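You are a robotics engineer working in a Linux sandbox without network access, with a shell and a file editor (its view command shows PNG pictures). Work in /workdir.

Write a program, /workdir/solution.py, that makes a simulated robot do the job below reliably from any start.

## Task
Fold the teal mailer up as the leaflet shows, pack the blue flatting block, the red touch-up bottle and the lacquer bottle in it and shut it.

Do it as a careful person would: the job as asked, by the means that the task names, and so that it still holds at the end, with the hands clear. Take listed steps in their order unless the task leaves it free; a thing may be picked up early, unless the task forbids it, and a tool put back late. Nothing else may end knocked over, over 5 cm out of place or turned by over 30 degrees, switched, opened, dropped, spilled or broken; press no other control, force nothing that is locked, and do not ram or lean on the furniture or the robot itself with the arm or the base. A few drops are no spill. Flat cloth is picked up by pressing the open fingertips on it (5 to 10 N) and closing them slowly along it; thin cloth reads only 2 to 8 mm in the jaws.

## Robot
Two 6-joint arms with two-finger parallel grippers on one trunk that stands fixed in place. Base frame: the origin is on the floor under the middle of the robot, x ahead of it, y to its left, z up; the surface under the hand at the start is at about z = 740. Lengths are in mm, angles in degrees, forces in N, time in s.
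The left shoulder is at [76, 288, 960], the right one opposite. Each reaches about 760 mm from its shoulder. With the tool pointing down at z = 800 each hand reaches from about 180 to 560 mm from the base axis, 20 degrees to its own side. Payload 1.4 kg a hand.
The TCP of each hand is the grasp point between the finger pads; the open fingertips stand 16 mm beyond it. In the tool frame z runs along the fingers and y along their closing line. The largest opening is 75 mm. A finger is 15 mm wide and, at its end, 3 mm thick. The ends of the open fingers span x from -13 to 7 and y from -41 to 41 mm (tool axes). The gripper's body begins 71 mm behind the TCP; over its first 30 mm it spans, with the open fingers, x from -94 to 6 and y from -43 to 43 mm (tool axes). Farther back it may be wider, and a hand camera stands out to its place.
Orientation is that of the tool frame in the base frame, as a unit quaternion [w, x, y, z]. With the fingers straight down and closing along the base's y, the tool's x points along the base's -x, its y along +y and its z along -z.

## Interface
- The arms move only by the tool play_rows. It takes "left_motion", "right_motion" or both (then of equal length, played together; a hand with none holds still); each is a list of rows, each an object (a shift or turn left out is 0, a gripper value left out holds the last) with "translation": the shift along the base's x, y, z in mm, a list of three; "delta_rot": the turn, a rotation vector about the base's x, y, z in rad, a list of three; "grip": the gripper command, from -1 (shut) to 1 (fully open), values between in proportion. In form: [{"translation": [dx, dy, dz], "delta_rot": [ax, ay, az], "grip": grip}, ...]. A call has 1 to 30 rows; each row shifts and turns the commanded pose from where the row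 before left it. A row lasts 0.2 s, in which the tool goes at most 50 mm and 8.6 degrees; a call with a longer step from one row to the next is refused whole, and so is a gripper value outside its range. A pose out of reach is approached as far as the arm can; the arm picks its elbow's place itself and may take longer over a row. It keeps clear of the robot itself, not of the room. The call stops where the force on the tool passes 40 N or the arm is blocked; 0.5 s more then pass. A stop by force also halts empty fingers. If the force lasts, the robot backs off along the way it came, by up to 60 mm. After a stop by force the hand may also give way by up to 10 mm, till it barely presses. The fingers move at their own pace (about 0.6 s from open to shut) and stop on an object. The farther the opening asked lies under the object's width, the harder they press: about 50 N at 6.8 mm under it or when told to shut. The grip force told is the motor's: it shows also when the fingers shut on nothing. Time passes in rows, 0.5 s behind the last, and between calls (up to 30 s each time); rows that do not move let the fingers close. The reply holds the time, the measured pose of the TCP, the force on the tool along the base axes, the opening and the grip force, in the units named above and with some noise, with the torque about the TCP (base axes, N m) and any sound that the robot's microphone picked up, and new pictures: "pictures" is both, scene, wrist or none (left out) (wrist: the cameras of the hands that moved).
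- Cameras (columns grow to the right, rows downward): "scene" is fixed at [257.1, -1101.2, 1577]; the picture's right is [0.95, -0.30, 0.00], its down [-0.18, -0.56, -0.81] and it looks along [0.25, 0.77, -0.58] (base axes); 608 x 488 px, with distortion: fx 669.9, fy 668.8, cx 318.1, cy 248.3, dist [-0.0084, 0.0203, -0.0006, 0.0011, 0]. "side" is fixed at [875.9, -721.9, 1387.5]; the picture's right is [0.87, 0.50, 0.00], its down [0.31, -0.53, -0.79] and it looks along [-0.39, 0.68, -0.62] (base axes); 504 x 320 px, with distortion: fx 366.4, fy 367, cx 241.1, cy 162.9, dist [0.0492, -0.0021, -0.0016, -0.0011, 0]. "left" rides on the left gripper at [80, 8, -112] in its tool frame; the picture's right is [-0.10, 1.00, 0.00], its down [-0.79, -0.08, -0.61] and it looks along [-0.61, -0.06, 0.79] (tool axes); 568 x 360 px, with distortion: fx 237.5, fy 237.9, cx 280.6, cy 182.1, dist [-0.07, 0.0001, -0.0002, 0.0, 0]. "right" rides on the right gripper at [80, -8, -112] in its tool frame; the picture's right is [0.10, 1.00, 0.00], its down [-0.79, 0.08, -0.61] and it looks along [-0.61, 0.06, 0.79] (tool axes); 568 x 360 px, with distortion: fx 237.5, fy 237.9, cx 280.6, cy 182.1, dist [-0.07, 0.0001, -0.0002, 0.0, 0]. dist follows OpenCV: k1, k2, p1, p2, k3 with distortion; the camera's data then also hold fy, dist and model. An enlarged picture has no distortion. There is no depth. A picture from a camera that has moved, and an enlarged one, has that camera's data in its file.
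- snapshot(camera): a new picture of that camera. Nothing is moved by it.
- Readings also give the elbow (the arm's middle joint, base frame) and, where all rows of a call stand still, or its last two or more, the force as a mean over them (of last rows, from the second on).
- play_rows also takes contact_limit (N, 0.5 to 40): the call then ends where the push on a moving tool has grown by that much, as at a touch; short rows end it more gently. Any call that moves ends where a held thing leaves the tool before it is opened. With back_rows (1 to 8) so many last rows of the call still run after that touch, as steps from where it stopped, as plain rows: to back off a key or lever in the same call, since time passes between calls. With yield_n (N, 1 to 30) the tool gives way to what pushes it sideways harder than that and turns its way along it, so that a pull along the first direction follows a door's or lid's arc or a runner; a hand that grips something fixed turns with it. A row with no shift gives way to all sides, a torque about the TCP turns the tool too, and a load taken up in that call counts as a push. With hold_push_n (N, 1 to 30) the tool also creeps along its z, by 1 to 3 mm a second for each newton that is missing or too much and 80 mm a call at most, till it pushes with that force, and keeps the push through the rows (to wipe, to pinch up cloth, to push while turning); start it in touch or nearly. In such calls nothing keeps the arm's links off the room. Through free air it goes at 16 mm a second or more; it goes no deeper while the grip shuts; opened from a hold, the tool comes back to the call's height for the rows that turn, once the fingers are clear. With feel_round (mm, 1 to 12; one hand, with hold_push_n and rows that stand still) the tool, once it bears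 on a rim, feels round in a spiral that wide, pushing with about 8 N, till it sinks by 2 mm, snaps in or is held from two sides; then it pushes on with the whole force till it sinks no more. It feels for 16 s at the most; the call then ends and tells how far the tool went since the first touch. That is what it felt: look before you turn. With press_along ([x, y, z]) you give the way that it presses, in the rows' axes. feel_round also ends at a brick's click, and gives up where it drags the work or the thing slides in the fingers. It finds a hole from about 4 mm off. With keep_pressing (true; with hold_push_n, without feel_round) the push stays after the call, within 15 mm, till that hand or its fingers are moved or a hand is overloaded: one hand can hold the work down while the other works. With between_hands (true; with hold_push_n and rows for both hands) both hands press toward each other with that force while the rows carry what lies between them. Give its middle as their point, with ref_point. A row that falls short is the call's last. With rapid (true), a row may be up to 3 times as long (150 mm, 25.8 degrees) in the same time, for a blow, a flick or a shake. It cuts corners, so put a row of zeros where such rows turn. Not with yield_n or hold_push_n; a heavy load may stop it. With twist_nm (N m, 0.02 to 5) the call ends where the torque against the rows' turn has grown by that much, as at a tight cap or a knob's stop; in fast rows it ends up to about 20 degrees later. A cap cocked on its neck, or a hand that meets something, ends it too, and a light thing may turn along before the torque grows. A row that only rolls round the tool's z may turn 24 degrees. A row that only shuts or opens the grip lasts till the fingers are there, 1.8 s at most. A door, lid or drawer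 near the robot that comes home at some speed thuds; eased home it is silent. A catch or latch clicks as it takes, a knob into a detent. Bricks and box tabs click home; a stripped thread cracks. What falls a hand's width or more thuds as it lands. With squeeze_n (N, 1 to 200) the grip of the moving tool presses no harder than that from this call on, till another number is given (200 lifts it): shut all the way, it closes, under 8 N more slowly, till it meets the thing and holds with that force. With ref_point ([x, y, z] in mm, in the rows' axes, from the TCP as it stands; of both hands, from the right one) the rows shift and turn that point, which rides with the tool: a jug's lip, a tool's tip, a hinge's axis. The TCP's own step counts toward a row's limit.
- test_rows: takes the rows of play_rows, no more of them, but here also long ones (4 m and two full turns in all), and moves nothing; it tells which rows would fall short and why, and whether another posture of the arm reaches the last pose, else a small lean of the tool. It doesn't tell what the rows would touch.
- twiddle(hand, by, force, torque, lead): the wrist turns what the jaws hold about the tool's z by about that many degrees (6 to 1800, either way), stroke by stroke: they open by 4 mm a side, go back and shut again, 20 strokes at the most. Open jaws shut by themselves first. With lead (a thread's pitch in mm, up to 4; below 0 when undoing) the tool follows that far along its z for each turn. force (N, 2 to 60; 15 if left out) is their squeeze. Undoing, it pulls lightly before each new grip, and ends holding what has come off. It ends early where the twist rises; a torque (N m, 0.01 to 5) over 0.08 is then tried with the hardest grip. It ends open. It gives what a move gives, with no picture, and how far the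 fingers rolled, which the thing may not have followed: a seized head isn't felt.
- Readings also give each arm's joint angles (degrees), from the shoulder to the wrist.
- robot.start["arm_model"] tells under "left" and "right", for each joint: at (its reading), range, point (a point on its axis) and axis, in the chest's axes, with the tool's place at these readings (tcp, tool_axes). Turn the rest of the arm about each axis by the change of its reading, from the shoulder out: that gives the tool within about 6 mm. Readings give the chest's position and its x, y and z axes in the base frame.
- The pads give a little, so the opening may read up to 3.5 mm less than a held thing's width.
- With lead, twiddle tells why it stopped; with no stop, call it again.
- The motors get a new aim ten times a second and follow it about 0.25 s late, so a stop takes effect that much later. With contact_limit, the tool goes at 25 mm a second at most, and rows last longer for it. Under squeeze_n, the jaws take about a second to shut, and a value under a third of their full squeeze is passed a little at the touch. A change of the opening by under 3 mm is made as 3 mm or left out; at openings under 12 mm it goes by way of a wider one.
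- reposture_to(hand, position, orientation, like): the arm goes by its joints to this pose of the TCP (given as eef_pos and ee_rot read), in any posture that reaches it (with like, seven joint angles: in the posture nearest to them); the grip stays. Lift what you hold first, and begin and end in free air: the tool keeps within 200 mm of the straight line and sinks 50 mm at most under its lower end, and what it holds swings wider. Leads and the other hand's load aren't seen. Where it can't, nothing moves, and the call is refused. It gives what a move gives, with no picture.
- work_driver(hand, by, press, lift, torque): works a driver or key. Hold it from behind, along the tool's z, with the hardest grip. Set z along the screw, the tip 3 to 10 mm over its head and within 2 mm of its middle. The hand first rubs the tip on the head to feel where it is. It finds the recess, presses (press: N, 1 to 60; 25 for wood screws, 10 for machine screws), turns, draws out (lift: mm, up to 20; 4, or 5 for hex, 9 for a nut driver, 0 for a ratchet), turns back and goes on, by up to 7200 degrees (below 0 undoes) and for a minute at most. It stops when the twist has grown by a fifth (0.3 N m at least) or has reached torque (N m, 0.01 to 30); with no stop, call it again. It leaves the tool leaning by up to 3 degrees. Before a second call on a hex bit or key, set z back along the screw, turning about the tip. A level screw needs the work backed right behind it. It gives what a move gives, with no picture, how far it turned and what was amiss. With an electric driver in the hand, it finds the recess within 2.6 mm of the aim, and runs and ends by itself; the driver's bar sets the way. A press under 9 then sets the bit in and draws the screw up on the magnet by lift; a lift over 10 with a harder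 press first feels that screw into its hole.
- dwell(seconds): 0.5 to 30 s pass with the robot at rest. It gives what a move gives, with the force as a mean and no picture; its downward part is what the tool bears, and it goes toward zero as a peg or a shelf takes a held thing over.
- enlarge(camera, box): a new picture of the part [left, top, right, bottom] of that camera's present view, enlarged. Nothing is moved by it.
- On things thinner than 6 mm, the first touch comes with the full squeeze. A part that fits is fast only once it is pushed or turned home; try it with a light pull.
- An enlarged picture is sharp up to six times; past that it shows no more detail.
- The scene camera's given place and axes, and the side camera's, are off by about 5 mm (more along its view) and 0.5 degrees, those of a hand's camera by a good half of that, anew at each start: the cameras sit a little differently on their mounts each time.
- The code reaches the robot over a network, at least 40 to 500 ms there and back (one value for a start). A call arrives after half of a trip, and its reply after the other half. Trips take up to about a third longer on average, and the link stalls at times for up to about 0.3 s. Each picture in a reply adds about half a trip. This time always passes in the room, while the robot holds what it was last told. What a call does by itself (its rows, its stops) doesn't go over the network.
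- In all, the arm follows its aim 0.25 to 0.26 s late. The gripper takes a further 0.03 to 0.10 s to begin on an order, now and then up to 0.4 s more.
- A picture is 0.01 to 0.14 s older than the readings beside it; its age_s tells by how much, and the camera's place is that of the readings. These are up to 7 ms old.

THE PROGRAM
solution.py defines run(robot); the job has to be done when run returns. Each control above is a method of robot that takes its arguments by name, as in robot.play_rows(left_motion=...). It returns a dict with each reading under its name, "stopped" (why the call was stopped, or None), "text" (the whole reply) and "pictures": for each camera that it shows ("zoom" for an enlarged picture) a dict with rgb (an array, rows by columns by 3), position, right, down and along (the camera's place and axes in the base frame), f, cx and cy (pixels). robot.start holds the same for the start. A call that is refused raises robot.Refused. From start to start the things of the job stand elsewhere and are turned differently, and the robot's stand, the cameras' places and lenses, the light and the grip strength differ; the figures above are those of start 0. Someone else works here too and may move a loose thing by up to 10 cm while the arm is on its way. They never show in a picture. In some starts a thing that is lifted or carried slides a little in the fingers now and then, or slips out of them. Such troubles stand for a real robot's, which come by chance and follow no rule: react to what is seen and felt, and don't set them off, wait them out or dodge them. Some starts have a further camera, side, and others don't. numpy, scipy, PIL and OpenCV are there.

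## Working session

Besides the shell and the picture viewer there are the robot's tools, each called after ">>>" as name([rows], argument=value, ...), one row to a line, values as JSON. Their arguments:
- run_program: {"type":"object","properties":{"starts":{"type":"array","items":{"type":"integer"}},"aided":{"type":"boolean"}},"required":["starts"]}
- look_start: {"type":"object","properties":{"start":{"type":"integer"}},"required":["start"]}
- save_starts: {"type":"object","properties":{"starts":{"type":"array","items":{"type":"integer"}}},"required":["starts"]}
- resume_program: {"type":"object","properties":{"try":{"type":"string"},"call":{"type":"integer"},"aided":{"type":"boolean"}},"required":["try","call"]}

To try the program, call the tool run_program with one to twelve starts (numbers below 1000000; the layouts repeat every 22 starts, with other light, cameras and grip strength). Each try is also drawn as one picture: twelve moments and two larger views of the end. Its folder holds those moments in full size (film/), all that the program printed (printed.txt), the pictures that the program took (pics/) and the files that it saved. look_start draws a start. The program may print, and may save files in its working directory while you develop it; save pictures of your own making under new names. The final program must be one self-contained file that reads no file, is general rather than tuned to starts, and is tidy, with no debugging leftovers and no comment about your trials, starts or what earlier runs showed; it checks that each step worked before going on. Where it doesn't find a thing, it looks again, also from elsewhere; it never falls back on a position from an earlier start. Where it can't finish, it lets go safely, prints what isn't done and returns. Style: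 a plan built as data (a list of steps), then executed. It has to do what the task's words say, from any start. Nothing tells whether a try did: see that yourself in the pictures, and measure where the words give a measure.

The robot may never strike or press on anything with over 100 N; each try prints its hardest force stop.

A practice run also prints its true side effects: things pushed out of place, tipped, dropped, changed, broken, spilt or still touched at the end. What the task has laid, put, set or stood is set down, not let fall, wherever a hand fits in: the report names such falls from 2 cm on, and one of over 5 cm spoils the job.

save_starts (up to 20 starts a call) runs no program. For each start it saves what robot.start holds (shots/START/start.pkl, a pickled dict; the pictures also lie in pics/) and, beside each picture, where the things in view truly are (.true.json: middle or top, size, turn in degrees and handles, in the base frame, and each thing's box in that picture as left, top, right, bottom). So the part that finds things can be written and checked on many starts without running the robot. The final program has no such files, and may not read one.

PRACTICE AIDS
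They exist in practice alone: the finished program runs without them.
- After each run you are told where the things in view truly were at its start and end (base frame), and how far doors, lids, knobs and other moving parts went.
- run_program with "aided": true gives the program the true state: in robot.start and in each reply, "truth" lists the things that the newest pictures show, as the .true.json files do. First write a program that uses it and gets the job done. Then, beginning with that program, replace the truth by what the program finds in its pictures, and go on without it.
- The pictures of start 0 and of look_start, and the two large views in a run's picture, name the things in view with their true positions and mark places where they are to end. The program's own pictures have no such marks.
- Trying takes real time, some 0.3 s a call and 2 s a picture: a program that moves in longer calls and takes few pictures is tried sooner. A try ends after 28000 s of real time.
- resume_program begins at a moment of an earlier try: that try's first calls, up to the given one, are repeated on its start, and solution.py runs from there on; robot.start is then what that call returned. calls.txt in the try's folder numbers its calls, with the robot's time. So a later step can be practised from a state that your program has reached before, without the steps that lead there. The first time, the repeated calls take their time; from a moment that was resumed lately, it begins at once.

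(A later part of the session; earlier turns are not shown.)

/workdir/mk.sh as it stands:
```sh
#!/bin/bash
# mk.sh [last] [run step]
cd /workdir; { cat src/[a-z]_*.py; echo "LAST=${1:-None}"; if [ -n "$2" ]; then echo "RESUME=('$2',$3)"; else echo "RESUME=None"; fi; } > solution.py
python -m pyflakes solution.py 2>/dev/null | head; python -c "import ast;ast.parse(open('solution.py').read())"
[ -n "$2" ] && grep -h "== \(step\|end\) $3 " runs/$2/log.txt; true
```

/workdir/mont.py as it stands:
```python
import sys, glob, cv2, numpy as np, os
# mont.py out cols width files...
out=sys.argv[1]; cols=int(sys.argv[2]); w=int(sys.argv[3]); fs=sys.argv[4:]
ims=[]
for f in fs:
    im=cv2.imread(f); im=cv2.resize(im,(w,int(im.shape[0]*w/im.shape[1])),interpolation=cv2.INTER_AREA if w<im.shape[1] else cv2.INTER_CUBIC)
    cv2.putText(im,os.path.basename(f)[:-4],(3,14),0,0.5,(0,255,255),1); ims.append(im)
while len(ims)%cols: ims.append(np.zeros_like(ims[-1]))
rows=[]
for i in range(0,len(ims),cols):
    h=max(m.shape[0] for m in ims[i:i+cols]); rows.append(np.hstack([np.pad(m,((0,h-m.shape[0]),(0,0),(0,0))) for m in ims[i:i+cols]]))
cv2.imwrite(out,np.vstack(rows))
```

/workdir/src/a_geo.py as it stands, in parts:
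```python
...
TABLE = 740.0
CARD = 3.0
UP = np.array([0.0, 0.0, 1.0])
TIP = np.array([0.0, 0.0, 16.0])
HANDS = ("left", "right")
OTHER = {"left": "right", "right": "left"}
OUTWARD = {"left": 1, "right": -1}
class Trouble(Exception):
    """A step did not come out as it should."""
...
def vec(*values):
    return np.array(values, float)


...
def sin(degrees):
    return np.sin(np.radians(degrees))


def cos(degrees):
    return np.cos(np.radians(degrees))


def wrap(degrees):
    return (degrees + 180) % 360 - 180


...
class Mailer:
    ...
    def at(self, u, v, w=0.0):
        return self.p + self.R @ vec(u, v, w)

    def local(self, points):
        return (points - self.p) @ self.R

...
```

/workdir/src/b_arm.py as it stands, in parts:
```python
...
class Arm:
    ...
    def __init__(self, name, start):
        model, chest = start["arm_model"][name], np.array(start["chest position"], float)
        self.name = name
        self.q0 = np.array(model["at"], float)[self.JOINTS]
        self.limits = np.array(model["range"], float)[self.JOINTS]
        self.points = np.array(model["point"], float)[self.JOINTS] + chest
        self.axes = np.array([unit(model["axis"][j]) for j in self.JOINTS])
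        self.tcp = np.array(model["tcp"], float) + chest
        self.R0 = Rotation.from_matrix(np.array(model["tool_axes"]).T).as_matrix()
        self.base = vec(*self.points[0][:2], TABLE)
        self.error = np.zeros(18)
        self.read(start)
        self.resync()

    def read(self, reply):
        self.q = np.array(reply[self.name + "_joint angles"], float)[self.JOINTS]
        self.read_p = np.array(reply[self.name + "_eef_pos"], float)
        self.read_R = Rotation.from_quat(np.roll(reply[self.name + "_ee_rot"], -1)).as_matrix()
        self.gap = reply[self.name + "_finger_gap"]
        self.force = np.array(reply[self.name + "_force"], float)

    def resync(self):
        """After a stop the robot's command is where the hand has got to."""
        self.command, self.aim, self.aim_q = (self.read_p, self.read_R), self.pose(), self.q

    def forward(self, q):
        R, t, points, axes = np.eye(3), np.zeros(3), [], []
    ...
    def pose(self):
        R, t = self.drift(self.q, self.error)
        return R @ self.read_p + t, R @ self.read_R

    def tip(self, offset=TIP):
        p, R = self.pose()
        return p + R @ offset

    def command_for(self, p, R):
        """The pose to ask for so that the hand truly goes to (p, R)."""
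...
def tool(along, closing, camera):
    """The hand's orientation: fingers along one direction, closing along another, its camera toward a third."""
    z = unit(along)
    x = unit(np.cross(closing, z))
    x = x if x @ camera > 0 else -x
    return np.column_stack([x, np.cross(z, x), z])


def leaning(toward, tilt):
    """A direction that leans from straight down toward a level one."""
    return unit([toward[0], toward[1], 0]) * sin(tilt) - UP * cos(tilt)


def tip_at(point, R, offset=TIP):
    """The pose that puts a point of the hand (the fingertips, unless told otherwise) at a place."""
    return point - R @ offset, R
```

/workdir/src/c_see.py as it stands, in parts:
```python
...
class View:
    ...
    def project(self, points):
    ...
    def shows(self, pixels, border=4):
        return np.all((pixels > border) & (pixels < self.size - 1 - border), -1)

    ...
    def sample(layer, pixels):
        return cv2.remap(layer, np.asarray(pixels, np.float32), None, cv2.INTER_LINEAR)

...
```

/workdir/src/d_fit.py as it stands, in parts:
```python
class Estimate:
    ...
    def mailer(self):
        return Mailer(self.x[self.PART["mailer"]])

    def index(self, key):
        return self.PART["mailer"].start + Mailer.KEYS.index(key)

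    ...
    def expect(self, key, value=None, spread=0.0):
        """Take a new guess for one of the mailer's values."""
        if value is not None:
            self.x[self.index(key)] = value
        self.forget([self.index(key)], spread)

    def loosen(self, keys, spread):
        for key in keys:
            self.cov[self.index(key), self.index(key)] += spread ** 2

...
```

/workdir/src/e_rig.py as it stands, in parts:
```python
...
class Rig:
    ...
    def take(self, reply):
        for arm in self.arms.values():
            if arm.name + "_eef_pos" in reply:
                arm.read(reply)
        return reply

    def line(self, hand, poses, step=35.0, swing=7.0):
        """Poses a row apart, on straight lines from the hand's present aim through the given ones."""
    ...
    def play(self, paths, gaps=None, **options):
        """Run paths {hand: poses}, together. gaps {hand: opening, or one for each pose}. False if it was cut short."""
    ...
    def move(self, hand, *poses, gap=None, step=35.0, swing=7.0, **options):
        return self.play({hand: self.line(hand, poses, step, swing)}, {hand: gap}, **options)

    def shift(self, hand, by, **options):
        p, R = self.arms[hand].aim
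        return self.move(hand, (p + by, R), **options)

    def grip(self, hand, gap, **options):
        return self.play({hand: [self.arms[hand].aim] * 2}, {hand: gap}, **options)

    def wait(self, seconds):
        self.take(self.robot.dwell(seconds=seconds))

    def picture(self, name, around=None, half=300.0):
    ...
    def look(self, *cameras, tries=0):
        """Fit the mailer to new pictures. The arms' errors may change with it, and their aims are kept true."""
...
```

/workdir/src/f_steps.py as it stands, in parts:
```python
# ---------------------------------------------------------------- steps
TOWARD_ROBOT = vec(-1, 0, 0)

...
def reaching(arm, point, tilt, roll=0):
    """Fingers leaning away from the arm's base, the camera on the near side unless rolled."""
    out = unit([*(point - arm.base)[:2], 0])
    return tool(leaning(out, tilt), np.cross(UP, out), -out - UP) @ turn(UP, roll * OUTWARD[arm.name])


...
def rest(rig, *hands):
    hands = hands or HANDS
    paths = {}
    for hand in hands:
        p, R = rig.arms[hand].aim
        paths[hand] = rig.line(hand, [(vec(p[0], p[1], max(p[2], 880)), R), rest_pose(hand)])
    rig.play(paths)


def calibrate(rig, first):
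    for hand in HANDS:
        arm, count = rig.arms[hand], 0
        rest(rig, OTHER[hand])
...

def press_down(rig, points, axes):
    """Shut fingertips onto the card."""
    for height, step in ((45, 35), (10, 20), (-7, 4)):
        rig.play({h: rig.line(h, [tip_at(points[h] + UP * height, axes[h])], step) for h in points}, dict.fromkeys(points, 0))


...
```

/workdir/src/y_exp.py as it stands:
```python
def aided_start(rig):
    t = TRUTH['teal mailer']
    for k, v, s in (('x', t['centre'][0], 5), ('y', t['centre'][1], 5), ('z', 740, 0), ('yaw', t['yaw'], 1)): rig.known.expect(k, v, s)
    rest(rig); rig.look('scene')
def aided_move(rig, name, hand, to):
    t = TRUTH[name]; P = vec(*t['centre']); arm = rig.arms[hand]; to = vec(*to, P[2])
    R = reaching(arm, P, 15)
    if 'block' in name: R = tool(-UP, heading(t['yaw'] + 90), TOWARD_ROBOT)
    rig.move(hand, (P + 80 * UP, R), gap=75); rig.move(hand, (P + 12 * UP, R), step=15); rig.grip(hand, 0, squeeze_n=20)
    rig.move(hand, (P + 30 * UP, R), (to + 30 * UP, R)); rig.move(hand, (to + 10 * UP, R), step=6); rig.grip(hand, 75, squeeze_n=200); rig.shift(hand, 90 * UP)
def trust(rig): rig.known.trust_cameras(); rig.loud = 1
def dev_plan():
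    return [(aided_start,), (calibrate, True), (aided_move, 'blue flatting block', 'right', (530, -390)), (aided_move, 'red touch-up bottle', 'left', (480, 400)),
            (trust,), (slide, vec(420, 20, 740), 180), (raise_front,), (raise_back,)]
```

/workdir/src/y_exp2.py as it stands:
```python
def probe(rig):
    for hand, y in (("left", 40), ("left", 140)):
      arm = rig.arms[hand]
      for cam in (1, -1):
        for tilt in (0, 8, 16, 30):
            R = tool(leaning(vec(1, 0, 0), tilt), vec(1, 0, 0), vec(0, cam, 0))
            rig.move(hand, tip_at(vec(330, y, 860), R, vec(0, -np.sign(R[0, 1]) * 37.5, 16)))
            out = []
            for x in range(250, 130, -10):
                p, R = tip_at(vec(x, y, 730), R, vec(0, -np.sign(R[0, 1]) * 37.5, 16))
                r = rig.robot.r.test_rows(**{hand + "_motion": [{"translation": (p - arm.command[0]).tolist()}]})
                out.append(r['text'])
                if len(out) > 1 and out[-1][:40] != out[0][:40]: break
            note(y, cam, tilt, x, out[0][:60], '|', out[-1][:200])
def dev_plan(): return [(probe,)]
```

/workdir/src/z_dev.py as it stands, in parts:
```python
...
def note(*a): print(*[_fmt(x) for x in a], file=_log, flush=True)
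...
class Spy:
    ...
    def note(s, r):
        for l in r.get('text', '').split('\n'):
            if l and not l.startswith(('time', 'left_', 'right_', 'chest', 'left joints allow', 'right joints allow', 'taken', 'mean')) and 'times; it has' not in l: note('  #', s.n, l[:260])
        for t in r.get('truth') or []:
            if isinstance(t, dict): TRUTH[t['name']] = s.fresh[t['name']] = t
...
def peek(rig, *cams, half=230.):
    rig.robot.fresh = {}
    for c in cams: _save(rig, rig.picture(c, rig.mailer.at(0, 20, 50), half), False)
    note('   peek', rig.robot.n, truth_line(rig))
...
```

```bash
cd /workdir
rm src/y_exp2.py; python - <<'E'
s=open('src/f_steps.py').read()
a=s.index('def press_down')
s=s[:a]+'''def find_bench_edge(rig, hand="left"):
    R = tool(-UP, AHEAD, vec(0, OUTWARD[hand], 0))
    xs, ys = np.arange(170, 390.0), np.arange(-150, 150.0, 3)
    rig.edge = 270.0
    for _ in range(2):
        rig.move(hand, (vec(rig.edge + 20, 90 * OUTWARD[hand], 900), R))
        view = rig.picture(hand)
        pixels = view.project(np.dstack([*np.meshgrid(xs, ys), np.full((len(ys), len(xs)), TABLE)]))
        colour, usable = view.sample(view.image, pixels), view.shows(pixels) & (view.sample(view.teal, pixels) < 0.04)
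        change = np.linalg.norm(np.log(colour[:, 6:] + 15) - np.log(colour[:, :-6] + 15), axis=2)
        change = np.minimum(change, 0.6) * usable[:, 6:] * usable[:, :-6]
        profile = np.convolve(change.mean(0), np.ones(5) / 5, "same")
        rig.edge = float(xs[3 + profile.argmax()])
        note("edge", rig.edge, profile.max(), np.median(profile))
    rest(rig, hand)


def easy_reach(arm, point):
    """The least lean with which a hand comfortably puts its fingertips at a point."""
    return float(np.clip((np.linalg.norm((point - arm.base)[:2]) - 400) / 4, 12, 48))


def settle(rig, hand, goal, axes=(1, 1, 1), offset=TIP, within=2.0, tries=3, step=8):
    """The soft arm stops short: ask for more till a point of the hand is at its goal."""
    for _ in range(tries):
        miss = (goal - rig.arms[hand].tip(offset)) * axes
        if np.linalg.norm(miss) < within:
            break
        rig.shift(hand, miss * min(1, 20 / np.linalg.norm(miss)), step=step)


def press_on(rig, hand, point, R, depth):
    rig.move(hand, tip_at(point + 60 * UP, R), gap=0)
    rig.move(hand, tip_at(point + 10 * UP, R), step=20)
    rig.move(hand, tip_at(point - depth * UP, R), step=4)


def lift_off(rig, hand, height=80):
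    p, R = rig.arms[hand].pose()
    rig.move(hand, (p + 6 * UP, R), (p + height * UP, rig.arms[hand].aim[1]))


BALANCE = vec(0, 55)
HULL = np.array([(s * u, v) for s in (-1, 1) for u, v in ((82, -114), (126, -100), (220, -44), (220, 44), (129, 182), (60, 262))], float)
DRAG_POINTS = np.array([(0, 35), (0, 130), (0, 232), (0, -80), (-185, 0), (185, 0), (-115, 0), (115, 0)], float)


def best_stroke(rig, goal, goal_yaw):
    """The stroke of one fingertip on the flat blank that brings it nearest to a place: (cost, hand, from, to, middle, yaw)."""
    m, spin = rig.mailer, lambda degrees: np.exp(1j * np.radians(degrees))
    def flat(points):
        return (points - BALANCE) @ [1, 1j]
    start, target = complex(*m.at(*BALANCE)[:2]), complex(*goal[:2]) + spin(goal_yaw) * complex(*BALANCE)
    lever, way = (a.ravel() for a in np.meshgrid(flat(DRAG_POINTS), 10 * spin(np.arange(0, 360, 10))))
    first = start + spin(m["yaw"]) * lever
    yaw, trespass, best = np.full(len(way), m["yaw"]), np.zeros(len(way)), (np.inf,)
    for n in range(1, 27):
        yaw = yaw + np.degrees((np.conj(spin(yaw) * lever) * way).imag / (135 ** 2 + np.abs(lever) ** 2))
        last = first + n * way
        middle = last - spin(yaw) * lever
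        hull = middle[:, None] + spin(yaw)[:, None] * flat(HULL)
        outside = np.maximum.reduce([175 - hull.real, hull.real - rig.edge - 440, np.abs(hull.imag) - 300]).max(1)
        trespass = np.maximum(outside, trespass - 6 * (n < 4)).clip(0)
        cost = 2.5 * np.abs(wrap(yaw - goal_yaw)) + 0.7 * np.abs(middle - target) + 1.5 * trespass + 0.2 * n
        for hand, arm in rig.arms.items():
            far = np.maximum(np.abs(first - complex(*arm.base[:2])), np.abs(last - complex(*arm.base[:2])))
            total = np.where((far < 610) & (np.minimum(first.real, last.real) > rig.edge + 25), cost + 0.03 * far, np.inf)
            k = total.argmin()
            if total[k] < best[0]:
                origin = middle[k] - spin(yaw[k]) * complex(*BALANCE)
                best = (total[k], hand, *(vec(z.real, z.imag, TABLE + CARD) for z in (first[k], last[k], origin)), yaw[k])
    return best


def slide_to_edge(rig):
    goal = vec(rig.edge + 130, 0, TABLE)
    for _ in range(9):
        m = rig.mailer
        if abs(wrap(m["yaw"] + 90)) < 6 and abs(m["x"] - goal[0]) < 18 and abs(m["y"]) < 45:
            return
        _, hand, first, last, origin, yaw = best_stroke(rig, goal, -90)
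        note("stroke", hand, m.local(first), first, last, origin, wrap(yaw))
        arm = rig.arms[hand]
        rest(rig, OTHER[hand])
        tilt = max(easy_reach(arm, point) for point in (first, last))
        press_on(rig, hand, first, reaching(arm, first, tilt), 6)
        note(" down", arm.tip(), arm.force)
        rig.move(hand, tip_at(last - 6 * UP, reaching(arm, last, tilt)), step=14)
        note(" end", arm.tip(), arm.force)
        settle(rig, hand, last, (1, 1, 0), within=4)
        note(" settled", arm.tip(), arm.force)
        lift_off(rig, hand, 150)
        length = np.linalg.norm(last - first)
        for key, value, spread in (("x", origin[0], 5 + length / 8), ("y", origin[1], 5 + length / 8), ("yaw", yaw, 2 + length / 15)):
            rig.known.expect(key, value, spread)
        rig.look("left", "right", "scene", tries=60)
    raise Trouble("the blank would not slide to the edge of the bench")


def lower_tip(R, gap):
    """The inner corner of the lower fingertip, in the tool's axes."""
    return vec(0, -np.sign(R[2, 1]) * gap / 2, 16)


def wall_grip(m, hand, u, angle, camera, lean=0, height=32):
    """The pose that holds the front wall by its faces."""
    up = -m.v * cos(angle) + m.R[:, 2] * sin(angle)
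    R = tool(-up * cos(lean) + m.u * sin(lean), np.cross(up, m.u), camera)
    return tip_at(m.at(u, -49, CARD / 2) + up * height, R)


def raise_front(rig, hand="left"):
    m, holder, side = rig.mailer, OTHER[hand], OUTWARD[hand]
    arm, u, outward = rig.arms[hand], -45 * side, vec(0, side, 0)

    def finger(point, tilt, gap=75):
        R = tool(leaning(m.v, tilt), m.v, outward)
        return tip_at(point, R, lower_tip(R, gap))

    def show(tag, gap=75):
        note(tag, m.local(arm.tip(lower_tip(arm.aim[1], gap))), "holder", m.local(rig.arms[holder].tip()), arm.force)

    hook = vec(rig.edge - 16, m.at(u, -114)[1], TABLE)
    R = tool(leaning(outward, 48), AHEAD, -UP) if 0 else tool(leaning(outward, 48), outward, TOWARD_ROBOT)
    rest(rig, holder)
    rig.move(hand, finger(hook + 70 * UP, 12), gap=75)
    press_on(rig, holder, m.at(40 * side, 5, CARD), R, 7)
    rig.move(hand, finger(hook + 10 * UP, 12), step=15)
    rig.move(hand, finger(hook - 9 * UP, 12), step=4)
    show("dipped")
    pull = m.v * (m.local(arm.tip(lower_tip(arm.aim[1], 75)))[1] + 114)
    start = rig.arms[holder].tip()
    rig.shift(holder, pull - 5 * m.v, step=6)
    settle(rig, holder, start + pull - 4 * m.v, (1, 1, 0), tries=2)
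    show("pulled")
    rig.known.expect("x", m["x"] + (rig.arms[holder].tip() - start)[0], 4)
    rig.shift(holder, -12 * UP, step=5)
    m = rig.mailer
    peek(rig, hand, "scene")

    def against(angle, radius=44, gap=75):
        point = m.at(u, -49 - radius * cos(angle) - 1.5 * sin(angle), 1.5 + radius * sin(angle) - 1.5 * cos(angle))
        return finger(point, np.interp(angle, [0, 50, 90, 138], [12, 20, 20, 40]), gap)

    rig.move(hand, *[finger(m.at(u, -49 - 65 * cos(t) + 9, 65 * sin(t) - 8), 12 + t / 6) for t in (0, 10, 20, 30, 40, 50)], step=4)
    show("50")
    peek(rig, hand)
    rig.move(hand, *[against(t) for t in (70, 90)], step=8)
    show("90")
    rig.move(hand, *[against(t) for t in (105, 120, 138)], step=8)
    show("138")
    settle(rig, hand, against(137)[0], offset=vec(0, 0, 0), tries=2)
    show("more")
    peek(rig, hand, "scene")
    rig.wait(25)
    rig.move(hand, *[against(t) for t in (120, 100, 80, 65)], step=12)
    lift_off(rig, holder, 40)
    rig.shift(holder, 60 * UP - 80 * outward)
    rig.known.expect("front", 82, 8)
    rig.known.loosen(["x", "y"], 6), rig.known.loosen(["yaw"], 3)
    rig.look(hand, holder)
    m = rig.mailer
    rig.move(hand, wall_grip(m, hand, u, 88, outward), step=12)
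    rig.grip(hand, 0)
    note("pinch", arm.gap, rig.mailer.state[[0, 1, 5, 6]])


'''
s=s.replace("TOWARD_ROBOT = vec(-1, 0, 0)","AHEAD = vec(1, 0, 0)\nTOWARD_ROBOT = -AHEAD")
open('src/f_steps.py','w').write(s)
s=open('src/y_exp.py').read()
s=s.replace("(trust,), (slide, vec(420, 20, 740), 180), (raise_front,), (raise_back,)]","(trust,), (find_bench_edge,), (slide_to_edge,), (raise_front,)]")
open('src/y_exp.py','w').write(s)
E
./mk.sh 8 025_start8 5
```

```text
== step 5 slide [[420. 20. 740.] 180] call 45
```

>>> resume_program(try="025_start8", call=45, aided=true)

```text
start 8: the program ran to its end; ended at 209 s after 100 calls; force stops 0; side effects: none; picture: runs/032_start8/film.png
truly, at the start (base frame, mm): teal mailer middle [442.0, 18.0, 741.0], turned 162.0 degrees; blue flatting block middle [456.0, -307.0, 750.0], turned -114.0 degrees; teal mailer inside top [440.0, 15.0, 743.0], turned 162.0 degrees; red touch-up bottle middle [403.0, 218.0, 760.0], turned 129.0 degrees; lacquer bottle middle [560.0, 326.0, 760.0], turned -149.0 degrees; teal mailer right lid wing middle [298.0, -103.0, 741.0], turned to 0.0 degrees (shut 90.0, open 0.0); teal mailer right back ear middle [318.0, -25.0, 741.0], turned to 0.0 degrees (shut 90.0, open 0.0); teal mailer right front ear middle [368.0, 127.0, 741.0], turned to -0.0 degrees (shut 90.0, open 0.0); teal mailer lid middle [391.0, -135.0, 741.0], turned to -0.0 degrees (shut 90.0, open 0.0); teal mailer back wall middle [416.0, -59.0, 741.0], turned to -0.0 degrees (shut 90.0, open 0.0); teal mailer tuck flap middle [367.0, -207.0, 741.0], turned to -0.0 degrees (shut 90.0, open 0.0); teal mailer right wall top middle [295.0, 67.0, 741.0], turned to -0.0 degrees (shut 90.0, open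 0.0); teal mailer right outer wall middle [329.0, 56.0, 741.0], turned to -0.0 degrees (shut 90.0, open 0.0); teal mailer right inner wall middle [262.0, 78.0, 741.0], turned to -0.0 degrees (shut 90.0, open 0.0); teal mailer front wall middle [467.0, 95.0, 741.0], turned to 0.0 degrees (shut 90.0, open 0.0); teal mailer left lid wing middle [484.0, -165.0, 741.0], turned to 0.0 degrees (shut 90.0, open 0.0)
truly, at the end (base frame, mm): teal mailer middle [393.0, -15.0, 742.0], turned -135.0 degrees; blue flatting block middle [541.0, -392.0, 750.0], turned -115.0 degrees; teal mailer inside top [395.0, -18.0, 743.0], turned -135.0 degrees; red touch-up bottle middle [478.0, 411.0, 760.0], turned 129.0 degrees; lacquer bottle middle [560.0, 326.0, 760.0], turned -149.0 degrees; teal mailer left lid wing middle [576.0, -59.0, 742.0], turned to 0.0 degrees (shut 90.0, open 0.0); teal mailer left back ear middle [523.0, 2.0, 742.0], turned to 0.2 degrees (shut 90.0, open 0.0); teal mailer lid middle [507.0, -129.0, 742.0], turned to -0.0 degrees (shut 90.0, open 0.0); teal mailer back wall middle [450.0, -73.0, 742.0], turned to -0.0 degrees (shut 90.0, open 0.0); teal mailer tuck flap middle [561.0, -183.0, 742.0], turned to 0.1 degrees (shut 90.0, open 0.0); teal mailer left outer wall middle [476.0, 69.0, 742.0], turned to -0.0 degrees (shut 90.0, open 0.0); teal mailer left wall top middle [502.0, 94.0, 742.0], turned to -0.1 degrees (shut 90.0, open 0.0); teal mailer left inner wall middle [527.0, 119.0, 742.0], turned to 0.1 degrees (shut 90.0, open 0.0); teal mailer right lid wing middle [437.0, -198.0, 742.0], turned to 0.1 degrees (shut 90.0, open 0.0); mailer leaflet middle [843.0, -140.0, 873.0], turned -98.0 degrees; teal mailer right back ear middle [376.0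, -145.0, 742.0], turned to 0.0 degrees (shut 90.0, open 0.0)
truly, parts that move: teal mailer right lid wing turns from 90 (shut) to 0 (open) degrees: 0 at the start, 0 to 0.1 on the way, 0.1 at the end; teal mailer right back ear turns from 90 (shut) to 0 (open) degrees: 0 at the start, 0 to 0 on the way, 0 at the end; teal mailer right front ear turns from 90 (shut) to 0 (open) degrees: -0 at the start, -0 to -0 on the way, 0 at the end; teal mailer lid turns from 90 (shut) to 0 (open) degrees: -0 at the start, -0 to -0 on the way, -0 at the end; teal mailer back wall turns from 90 (shut) to 0 (open) degrees: -0 at the start, -0 to -0 on the way, -0 at the end; teal mailer tuck flap turns from 90 (shut) to 0 (open) degrees: -0 at the start, -0 to 0.1 on the way, 0.1 at the end; teal mailer right wall top turns from 90 (shut) to 0 (open) degrees: -0 at the start, -0.1 to -0 on the way, -0.1 at the end; teal mailer right outer wall turns from 90 (shut) to 0 (open) degrees: -0 at the start, -0 to -0 on the way, 0 at the end
```

```bash
cd /workdir && d=$(ls -d runs/* | tail -1); echo $d; cut -c1-250 $d/log.txt
```

```text
runs/032_start8
== step 5 find_bench_edge [] call 45
edge 176.0 0.16 0.03
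edge 239.0 0.30 0.05
== step 6 slide_to_edge [] call 50
stroke left [-115. -0. 3.] [539.3 -25.3 743. ] [511.5 132.3 743. ] [399.6 105.8 743. ] -166.7
down [545. -28.2 749.7] [0. 1.1 1.3]
end [521.1 125.5 745.9] [ 2.1 -1.4 0.2]
settled [511.9 132.5 745.7] [ 1.6 -1.7 0.8]
look 60 [0.94 0.62 0.39] [420. 24.5 740. -0. -0. 166.6]  | true [431.0, 30.0, 742.0] y168.0 t0
stroke right [ 0. 232. 3.] [ 366.3 -201.2 743. ] [ 601.2 -115.7 743. ] [467. 73.5 743. ] -144.6
down [ 376.7 -198. 748.3] [-0.7 -1.1 4.1]
end [ 605.4 -115.1 745.3] [-2.6 -2.1 2.6]
settled [ 602.8 -115. 747.2] [ 2.2 -0.4 0.8]
look 71 [0.91 0.69 0.48] [456.9 39.3 740. -0. -0. 183.2]  | true [468.0, 46.0, 741.0] y-176.0 t0
stroke right [185. 0. 3.] [272.2 29. 743. ] [ 272.2 -231. 743. ] [384.9 -84.3 743. ] -127.5
down [273. 31.3 745.8] [-0.3 -0.6 4. ]
# 76 right hand out of reach, approached as far as the arm can: row 14 (row 14: the arm would meet the robot's body; short by 8.0 mm and 1.0 degrees)
end [ 286.1 -131.7 745.3] [0.2 2.2 6.5]
# 77 right hand out of reach, approached as far as the arm can: row 1 (row 1: the arm would meet the robot's body; short by 6.0 mm and 0.0 degrees)
# 78 right hand out of reach, approached as far as the arm can: row 1 (row 1: the arm would meet the robot's body; short by 7.0 mm and 0.0 degrees)
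# 79 right hand out of reach, approached as far as the arm can: row 1 (row 1: the arm would meet the robot's body; short by 7.0 mm and 0.0 degrees)
settled [ 286. -131.8 745.3] [0. 4. 6.5]
look 83 [0.88 0.59 0.54] [436.9 -18.3 740. -0. -0. 205.6]  | true [449.0, -13.0, 742.0] y-153.0 t0
stroke left [-185. -0. 3.] [603.7 61.6 743. ] [378.6 191.6 743. ] [332. 12.5 743. ] -104.6
down [610.1 60.9 748.9] [-0.1 0. 1.1]
end [390.7 187.5 745.9] [ 1.9 -0.9 0.1]
settled [379. 191.7 745.5] [1.5 0.3 0.4]
look 93 [0.85 0.70 0.45] [423.3 -21.3 740. -0. -0. 210.5]  | true [435.0, -16.0, 742.0] y-149.0 t0
stroke left [-185. -0. 3.] [582.7 72.6 743. ] [357.5 202.6 743. ] [324.5 20.6 743. ] -100.3
down [587.4 71.8 747.9] [-1. 0.5 2.7]
end [369.7 198.1 744.7] [ 1.4 -1.2 0.4]
settled [356.1 203.7 745.2] [ 0.5 -1.3 -0.7]
look 103 [0.86 0.74 0.45] [404.8 -19.6 740. -0. -0. 216.9]  | true [416.0, -14.0, 742.0] y-142.0 t0
stroke left [-185. -0. 3.] [552.8 91.4 743. ] [344.9 211.4 743. ] [318.3 28.3 743. ] -98.3
down [556.5 91.7 747.1] [-1.6 0.8 2. ]
end [356.1 207.7 743.8] [0.8 0. 1.8]
settled [345.9 211.7 743.9] [ 1.6 -0.9 0.3]
look 113 [0.92 0.79 0.52] [386.2 -15.3 740. -0. -0. 224.9]  | true [398.0, -10.0, 742.0] y-134.0 t0
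stroke right [ -0. 232. 3.] [ 550.1 -179.6 743. ] [604.8 -29.2 743. ] [379. 24. 743.] -103.3
down [ 551.2 -199.6 747.5] [-1.1 -0.6 2.6]
end [602.7 -47.3 747.9] [-3.3 -1.6 2.7]
settled [603.7 -31.5 746. ] [ 0.1 -1.6 3. ]
look 123 [0.92 0.73 0.59] [383.4 -16.2 740. -0. -0. 224.3]  | true [395.0, -12.0, 742.0] y-135.0 t0
stroke right [ 0. 232. 3.] [ 545.4 -182.3 743. ] [600.2 -31.9 743. ] [375. 24.1 743. ] -104.0
down [ 546.9 -200.2 747.3] [-0.9 0. 3.7]
end [598.5 -50. 748.1] [-1.5 -1. 3. ]
settled [598.8 -33.3 745.3] [-2.8 -2.2 2.9]
look 133 [0.92 0.63 0.59] [381.6 -17.9 740. -0. -0. 223.8]  | true [393.0, -14.0, 742.0] y-135.0 t0
stroke right [ -0. 232. 3.] [ 542.2 -185.3 743. ] [600.4 -25.6 743. ] [373.9 24.6 743. ] -102.5
down [ 542.2 -205. 747.6] [-1.5 -0.6 3.3]
end [599.3 -45.6 747.9] [-2.2 -1.3 2.7]
settled [601.1 -26.2 745.4] [-3.3 -4.7 5.7]
look 145 [0.94 0.76 0.56] [381. -19.2 740. -0. -0. 223.9]  | true [393.0, -15.0, 742.0] y-135.0 t0
Traceback (most recent call last): File "solution.py", line 969, in run note('== step', i, step.__name__, args, 'call', rig.robot.n); _dump(rig, 'ck%d.pkl' % i); step(rig, *args) ~~~~^^^^^^^^^^^^ File "solution.py", line 808, in slide_to_edge raise T
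```

```bash
cd /workdir
python - <<'E'
s=open('src/f_steps.py').read()
a=s.index('def easy_reach'); b=s.index('def settle')
s=s[:a]+'''def fingertip_at(arm, point):
    """Shut fingertips at a point, leaning no more than the reach asks for."""
    tilt = np.clip((np.linalg.norm((point - arm.base)[:2]) - 450) / 4, 0, 48)
    return tip_at(point, reaching(arm, point, tilt), CORNER)


'''+s[b:]
a=s.index('BALANCE = '); b=s.index('def lower_tip')
s=s[:a]+'''BALANCE = 55j
HULL = np.array([s * u + 1j * v for s in (-1, 1) for u, v in ((82, -114), (126, -100), (220, -44), (220, 44), (129, 182), (60, 262))])
PUSHES = [(s * u + 1j * v, s * du + 1j * dv) for s in (-1, 1) for u, v, du, dv in (
    (45, -114, 0, 1), (126.5, -80, -1, 0), (190, -45, 0, 1), (219.5, 22, -1, 0), (219.5, -22, -1, 0), (190, 45, 0, -1),
    (129.5, 168, -1, 0), (105, 191, -0.34, -0.94), (69.4, 232, -1, 0), (25, 267, 0, -1))]


def spin(degrees):
    return np.exp(1j * np.radians(degrees))


def pushed(rig, middle, yaw, steps=26):
    """What pushing on an edge would do to the flat blank, 10 mm a step. Places on the bench are complex numbers here.

    For each push and step: where the fingertip is, the blank's middle and yaw, and the hand that can do it.
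    """
    lever = np.repeat([point - BALANCE for point, _ in PUSHES], 3)
    normal = np.repeat([way for _, way in PUSHES], 3)
    way = 10 * normal * np.tile(spin(vec(-20, 0, 20)), len(PUSHES))
    rate = np.degrees((np.conj(lever) * way).imag / (135 ** 2 + np.abs(lever) ** 2))
    yaws = yaw + rate[:, None] * np.arange(steps + 1)
    contact = middle + spin(yaw) * lever[:, None] + np.cumsum(spin(yaws) * way[:, None], 1) - spin(yaw) * way[:, None]
    finger = contact - 6 * spin(yaws) * normal[:, None]
    finger[:, 0] -= 18 * spin(yaw) * normal
    middles = contact - spin(yaws) * lever[:, None]
    far = np.array([np.maximum.accumulate(np.abs(finger - complex(*rig.arms[hand].base[:2])), 1) for hand in HANDS])
    hull = middles[..., None] + spin(yaws)[..., None] * (HULL - BALANCE)
    outside = np.maximum.reduce([170 - hull.real, hull.real - rig.edge - 460, np.abs(hull.imag) - 300]).max(2).clip(0)
    worse = np.maximum.accumulate((outside - outside[:, :1]).clip(0), 1)
    possible = (far.min(0) < 620) & (np.minimum.accumulate(finger.real, 1) > rig.edge + 18)
    effort = np.where(possible, 2 * worse + 0.4 * np.arange(steps + 1) + 0.1 * (far.min(0) - 500).clip(0), np.inf)
    return finger, middles, yaws, far.argmin(0), effort


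def turn_blank(rig):
    """Push the flat blank round till its front faces the robot, a little way in from the edge of the bench."""
    goal = rig.edge + 114 + 55 + 35

    def miss(middle, yaw):
        return 2.5 * np.abs(wrap(yaw + 90)) + np.abs(middle - goal)

    for _ in range(12):
        m = rig.mailer
        middle = complex(*m.at(0, BALANCE.imag)[:2])
        if abs(wrap(m["yaw"] + 90)) < 14 and -25 < (middle - goal).real < 70 and abs(middle.imag) < 50:
            return
        finger, middles, yaws, hands, effort = pushed(rig, middle, m["yaw"])
        now = miss(middles, yaws) + effort
        choices = []
        for push in np.argsort(now[:, 2:].min(1))[:30]:
            for n in {2 + now[push, 2:].argmin(), 8, 16}:
                after = pushed(rig, middles[push, n], yaws[push, n])
                then = (miss(*after[1:3]) + after[4]).min() + effort[push, n]
                choices.append((then + 0.4 * now[push, n], push, n))
        _, push, n = min(choices)
        hand = HANDS[hands[push, n]]
        arm, path = rig.arms[hand], [vec(z.real, z.imag, TABLE) for z in finger[push, :n + 1]]
        origin = middles[push, n] - spin(yaws[push, n]) * BALANCE
        note("stroke", hand, m.local(path[0]), path[0], path[-1], vec(origin.real, origin.imag, wrap(yaws[push, n])))
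        rest(rig, OTHER[hand])
        touch_down(rig, {hand: path[0]})
        note(" down", arm.tip(CORNER), arm.force)
        rig.move(hand, *[fingertip_at(arm, point - 4 * UP) for point in path[1:]], step=15)
        note(" end", arm.tip(CORNER), arm.force)
        lift_off(rig, hand, 150)
        for key, value, spread in (("x", origin.real, 8 + n), ("y", origin.imag, 8 + n), ("yaw", yaws[push, n], 3 + n / 2)):
            rig.known.expect(key, value, spread)
        rig.look("left", "right", "scene", tries=60)
    raise Trouble("the blank would not turn to face the robot")


def touch_down(rig, points):
    for height, step in ((60, 35), (10, 20), (-4, 4)):
        rig.play({hand: rig.line(hand, [fingertip_at(rig.arms[hand], point + height * UP)], step)
                  for hand, point in points.items()}, dict.fromkeys(points, 0))


def overhang_front(rig):
    """Both hands push on the side walls' far edges till the front wall stands out over the edge of the bench."""
    for _ in range(3):
        m = rig.mailer
        overhang = rig.edge - m.at(-45, -114)[0]
        note("overhang", overhang, m.state[[0, 1, 5]])
        if overhang > 5 and abs(wrap(m["yaw"] + 90)) < 4:
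            return
        starts = {hand: m.at(-185 * OUTWARD[hand], 45 + 24) for hand in HANDS}
        ends = {hand: vec(rig.edge - 11 + 114 + 45, m["y"] + 185 * OUTWARD[hand], TABLE) for hand in HANDS}
        touch_down(rig, starts)
        level = max(min(point[0] for point in starts.values()), ends["left"][0])
        for x in (level, ends["left"][0]):
            rig.play({h: rig.line(h, [fingertip_at(rig.arms[h], vec(x + 2, ends[h][1], TABLE - 4))], 8) for h in HANDS})
        for hand in HANDS:
            settle(rig, hand, ends[hand], (1, 0, 0), vec(8, 0, 16), within=1.5)
            note(" end", rig.arms[hand].tip(CORNER), ends[hand], rig.arms[hand].force)
        rig.play({h: rig.line(h, [(rig.arms[h].pose()[0] + by, rig.arms[h].aim[1]) for by in (vec(8, 0, 6), vec(-60, 0, 140))]) for h in HANDS})
        for key, value, spread in (("x", rig.edge - 11 + 114, 6), ("y", m["y"], 15), ("yaw", -90, 3)):
            rig.known.expect(key, value, spread)
        rig.look("left", "right", "scene", tries=30)
    raise Trouble("the blank would not slide to the edge of the bench")


'''+s[b:]
a=s.index('    hook = vec(rig.edge - 16'); b=s.index('    peek(rig, hand, "scene")\n\n    def against')
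s=s[:a]+'''    rest(rig, holder)
    rig.move(hand, finger(m.at(u, -114 - 8, 70), 10), gap=75)
    press_on(rig, holder, m.at(40 * side, 5, CARD), tool(leaning(outward, 48), outward, TOWARD_ROBOT), 20)
    rig.move(hand, finger(m.at(u, -114 - 8, 12), 10), step=15)
    settle(rig, hand, m.at(u, -114 - 7, 12), (1, 1, 0), lower_tip(arm.aim[1], 75))
    rig.shift(hand, -20 * UP, step=4)
    show("dipped")
'''+s[b:]
s=s.replace('''    rig.play(paths)


def calibrate''','''    rig.play(paths)
    for hand in hands:
        rig.recover(hand)


def calibrate''')
s=s.replace("rig.edge = 270.0\n    for _ in range(2):","rig.edge = 330.0\n    for _ in range(2):").replace("vec(rig.edge + 20, 90","vec(rig.edge + 30, 90").replace("np.arange(170, 390.0)","np.arange(178, 390.0)")
open('src/f_steps.py','w').write(s)
s=open('src/a_geo.py').read()
s=s.replace('HANDS = (','CORNER = np.array([5.0, 0.0, 16.0])\nHANDS = (',1)
open('src/a_geo.py','w').write(s)
s=open('src/b_arm.py').read()
s=s.replace("        self.read(start)\n        self.resync()\n","        self.read(start)\n        self.resync()\n        self.unsure = False\n")
s=s.replace("self.pose(), self.q\n","self.pose(), self.q\n        self.unsure = True\n")
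open('src/b_arm.py','w').write(s)
s=open('src/e_rig.py').read()
s=s.replace('''    def shift(self''','''    def recover(self, hand):
        """After a stop the robot's command isn't known exactly: set it anew, in free air."""
        arm = self.arms[hand]
        if getattr(arm, "unsure", False):
            p, R = arm.command_for(*arm.aim)
            self.take(self.robot.reposture_to(hand=hand, position=p.tolist(), like=np.insert(arm.q, 2, 0).tolist(),
                                              orientation=np.roll(Rotation.from_matrix(R).as_quat(), 1).tolist()))
            arm.command, arm.unsure = (p, R), False

    def shift(self''')
open('src/e_rig.py','w').write(s)
s=open('src/y_exp.py').read()
s=s.replace("(slide_to_edge,),","(turn_blank,), (overhang_front,),")
open('src/y_exp.py','w').write(s)
E
./mk.sh 9 025_start8 5
```

```text
== step 5 slide [[420. 20. 740.] 180] call 45
```

>>> resume_program(try="025_start8", call=45, aided=true)

```text
start 8: the program ran to its end; ended at 208 s after 79 calls; force stops 0; side effects: none; picture: runs/033_start8/film.png
truly, at the start (base frame, mm): teal mailer middle [442.0, 18.0, 741.0], turned 162.0 degrees; blue flatting block middle [456.0, -307.0, 750.0], turned -114.0 degrees; teal mailer inside top [440.0, 15.0, 743.0], turned 162.0 degrees; red touch-up bottle middle [403.0, 218.0, 760.0], turned 129.0 degrees; lacquer bottle middle [560.0, 326.0, 760.0], turned -149.0 degrees; teal mailer right lid wing middle [298.0, -103.0, 741.0], turned to 0.0 degrees (shut 90.0, open 0.0); teal mailer right back ear middle [318.0, -25.0, 741.0], turned to 0.0 degrees (shut 90.0, open 0.0); teal mailer right front ear middle [368.0, 127.0, 741.0], turned to -0.0 degrees (shut 90.0, open 0.0);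 teal mailer lid middle [391.0, -135.0, 741.0], turned to -0.0 degrees (shut 90.0, open 0.0); teal mailer back wall middle [416.0, -59.0, 741.0], turned to -0.0 degrees (shut 90.0, open 0.0); teal mailer tuck flap middle [367.0, -207.0, 741.0], turned to -0.0 degrees (shut 90.0, open 0.0); teal mailer right wall top middle [295.0, 67.0, 741.0], turned to -0.0 degrees (shut 90.0, open 0.0); teal mailer right outer wall middle [329.0, 56.0, 741.0], turned to -0.0 degrees (shut 90.0, open 0.0); teal mailer right inner wall middle [262.0, 78.0, 741.0], turned to -0.0 degrees (shut 90.0, open 0.0); teal mailer front wall middle [467.0, 95.0, 741.0], turned to 0.0 degrees (shut 90.0, open 0.0); teal mailer left lid wing middle [484.0, -165.0, 741.0], turned to 0.0 degrees (shut 90.0, open 0.0)
truly, at the end (base frame, mm): teal mailer middle [349.0, -32.0, 742.0], turned -91.0 degrees; blue flatting block middle [541.0, -392.0, 750.0], turned -115.0 degrees; teal mailer inside top [353.0, -32.0, 743.0], turned -91.0 degrees; red touch-up bottle middle [478.0, 411.0, 760.0], turned 129.0 degrees; lacquer bottle middle [560.0, 326.0, 760.0], turned -149.0 degrees; teal mailer front wall middle [268.0, -31.0, 742.0], turned to 0.7 degrees (shut 90.0, open 0.0); teal mailer left front ear middle [270.0, 73.0, 742.0], turned to 0.0 degrees (shut 90.0, open 0.0); teal mailer left outer wall middle [350.0, 87.0, 742.0], turned to 0.0 degrees (shut 90.0, open 0.0); teal mailer right outer wall middle [348.0, -150.0, 742.0], turned to 0.0 degrees (shut 90.0, open 0.0); teal mailer right wall top middle [348.0, -186.0, 742.0], turned to -0.0 degrees (shut 90.0, open 0.0); teal mailer right inner wall middle [347.0, -221.0, 742.0], turned to -0.0 degrees (shut 90.0, open 0.0); teal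 mailer left wall top middle [351.0, 123.0, 742.0], turned to -0.0 degrees (shut 90.0, open 0.0); teal mailer right back ear middle [428.0, -136.0, 742.0], turned to 0.1 degrees (shut 90.0, open 0.0); teal mailer right front ear middle [268.0, -135.0, 742.0], turned to 0.1 degrees (shut 90.0, open 0.0); teal mailer back wall middle [431.0, -32.0, 742.0], turned to 0.0 degrees (shut 90.0, open 0.0); teal mailer left back ear middle [430.0, 71.0, 742.0], turned to 0.0 degrees (shut 90.0, open 0.0)
truly, parts that move: teal mailer right lid wing turns from 90 (shut) to 0 (open) degrees: 0 at the start, 0 to 0.1 on the way, 0.1 at the end; teal mailer right back ear turns from 90 (shut) to 0 (open) degrees: 0 at the start, 0 to 0.1 on the way, 0.1 at the end; teal mailer right front ear turns from 90 (shut) to 0 (open) degrees: -0 at the start, -0 to 0.1 on the way, 0.1 at the end; teal mailer lid turns from 90 (shut) to 0 (open) degrees: -0 at the start, -0 to -0 on the way, -0 at the end; teal mailer back wall turns from 90 (shut) to 0 (open) degrees: -0 at the start, -0 to -0 on the way, 0 at the end; teal mailer tuck flap turns from 90 (shut) to 0 (open) degrees: -0 at the start, -0 to -0 on the way, 0 at the end; teal mailer right wall top turns from 90 (shut) to 0 (open) degrees: -0 at the start, -0 to -0 on the way, -0 at the end; teal mailer right outer wall turns from 90 (shut) to 0 (open) degrees: -0 at the start, -0 to -0 on the way, 0 at the end
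```

```bash
cd /workdir && d=$(ls -d runs/* | tail -1); echo $d; cut -c1-250 $d/log.txt
```

```text
runs/033_start8
== step 5 find_bench_edge [] call 45
edge 239.0 0.16 0.03
edge 237.0 0.16 0.03
== step 6 turn_blank [] call 50
stroke right [ 93.4 232. 0. ] [ 265.6 -174.8 740. ] [ 528.4 -239.9 740. ] [ 466.8 -3.9 -147.4]
down [ 265.6 -173.9 740.3] [0.4 0. 5.8]
end [ 515.3 -241.2 740.6] [-0.8 -0.6 2.8]
look 59 [0.57 0.80 0.35] [476.8 11.8 740. -0. -0. 207.1]  | true [489.0, 18.0, 742.0] y-152.0 t0
stroke left [-150.5 -80. 0. ] [574.3 151.6 740. ] [418.6 89.9 740. ] [ 408.2 -64.5 -125. ]
down [575.6 152.9 741. ] [-1.2 0.6 2.3]
end [434.1 93.1 741.6] [-0.2 -0.7 0.4]
look 68 [0.70 0.73 0.47] [418.4 -59.6 740. -0. -0. 231.8]  | true [431.0, -54.0, 742.0] y-127.0 t0
stroke right [ 93.4 232. 0. ] [ 543.2 -276.4 740. ] [620.5 -77.3 740. ] [389.6 1.6 -90.9]
down [ 542.2 -275.9 740.1] [-3.3 0. -0.4]
end [623.4 -80.2 744.7] [-0.8 -0.3 2.6]
look 77 [0.90 0.68 0.49] [421.9 -33.1 740. -0. -0. 250.2]  | true [434.0, -27.0, 742.0] y-109.0 t0
stroke left [-190. 69. 0.] [551.2 122.3 740. ] [438.7 183.1 740. ] [389.3 -7.3 -89.5]
down [553.1 122.9 741. ] [-1.1 0.5 1.3]
end [457.3 173.8 740.5] [ 2.5 -1.4 4.6]
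look 86 [0.87 0.81 0.48] [394.2 -33.5 740. -0. -0. 265.7]  | true [406.0, -28.0, 742.0] y-93.0 t0
== step 7 overhang_front [] call 86
overhang -46.9 [394.2 -33.5 265.7]
end [386.6 149.6 741. ] [385. 151.5 740. ] [3.2 0.2 2.6]
end [ 382.8 -220.3 739.9] [ 385. -218.5 740. ] [ 2. -0.4 3.2]
look 100 [0.67 0.66 0.51] [334.6 -37.1 740. -0. -0. -89.6]  | true [346.0, -33.0, 742.0] y-89.0 t0
overhang 16.7 [334.6 -37.1 -89.6]
== step 8 raise_front [] call 100
dipped [ -44.6 -121.1 -4.4] holder [34.6 5.5 2.1] [-0.1 -0.4 0.8]
peek 109 [346.0, -33.0, 741.0] y-89.0 t0
50 [-47.9 -83.3 39.8] holder [34.1 7.3 2.3] [ 0.6 -1.1 -1.2]
peek 111 [349.0, -32.0, 741.0] y-91.0 t0
90 [-45.6 -49.7 47.8] holder [34. 7.3 2.3] [-0.8 1.8 0.1]
138 [-45.8 -15.3 34.8] holder [34. 7.3 2.3] [-0.2 -0.5 0.3]
more [-44.3 -19.1 32.4] holder [34. 7.3 2.3] [-0.4 0.6 0.4]
peek 116 [349.0, -32.0, 741.0] y-91.0 t0
look 122 [0.60 0.58] [336.8 -36.8 740. -0. -0. -91.6] front=82 | true [349.0, -32.0, 742.0] y-91.0 t0
pinch 0.00 [336.8 -36.8 -91.6 82. ]
== end 9 call 124
```

```bash
cd /workdir && d=runs/033_start8; python mont.py tmp/m.jpg 3 500 $d/v108* $d/v109* $d/v111*
```

```text
(no output)
```

View /workdir/tmp/m.jpg

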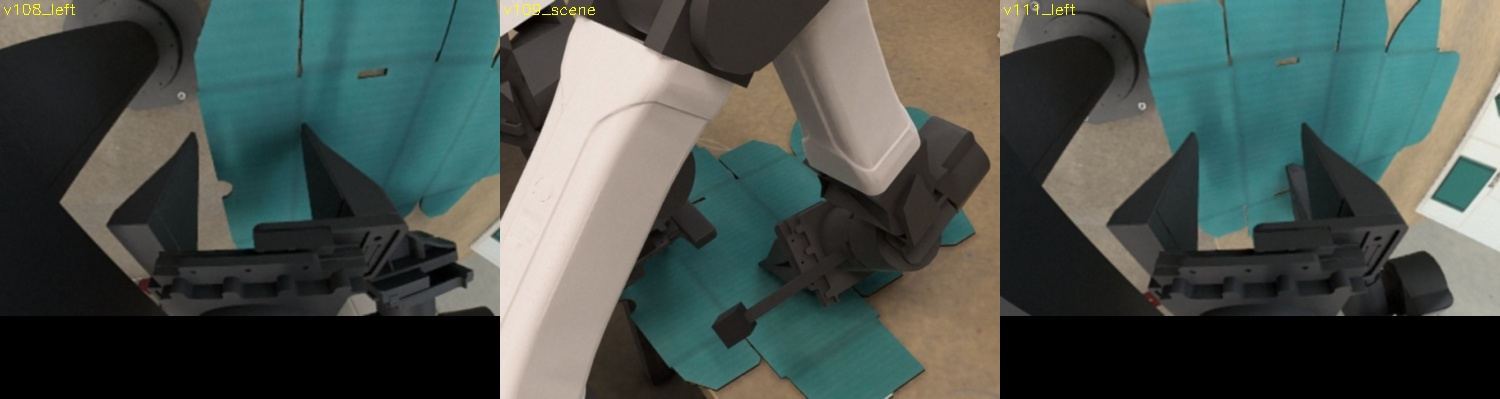

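```bash
cd /workdir && python - <<'E'
s=open('src/f_steps.py').read()
s=s.replace('''    rig.shift(hand, -20 * UP, step=4)
    show("dipped")
    peek(rig, hand, "scene")
''','''    rig.shift(hand, -24 * UP, step=4)
    show("dipped")
    rig.move(hand, finger(m.at(u, -114 + 20, -12), 11), step=5)
    show("seated")
''')
s=s.replace('''    rig.move(hand, *[finger(m.at(u, -49 - 65 * cos(t) + 9, 65 * sin(t) - 8), 12 + t / 6) for t in (0, 10, 20, 30, 40, 50)], step=4)
''','''    for t in (10, 20, 30, 40, 50):
        rig.move(hand, finger(m.at(u, -49 - 65 * cos(t) + 20 - t / 8, 65 * sin(t) - 12), 12 + t / 5), step=4)
        show(t), peek(rig, hand)
''').replace('''    show("50")
    peek(rig, hand)
''','').replace("[12, 20, 20, 40]","[12, 22, 22, 40]").replace("-45 * side","-36 * side").replace("m.at(40 * side, 5, CARD)","m.at(22 * side, 10, CARD)")
open('src/f_steps.py','w').write(s)
E
./mk.sh 9 033_start8 8
```

```text
== step 8 raise_front [] call 100
```

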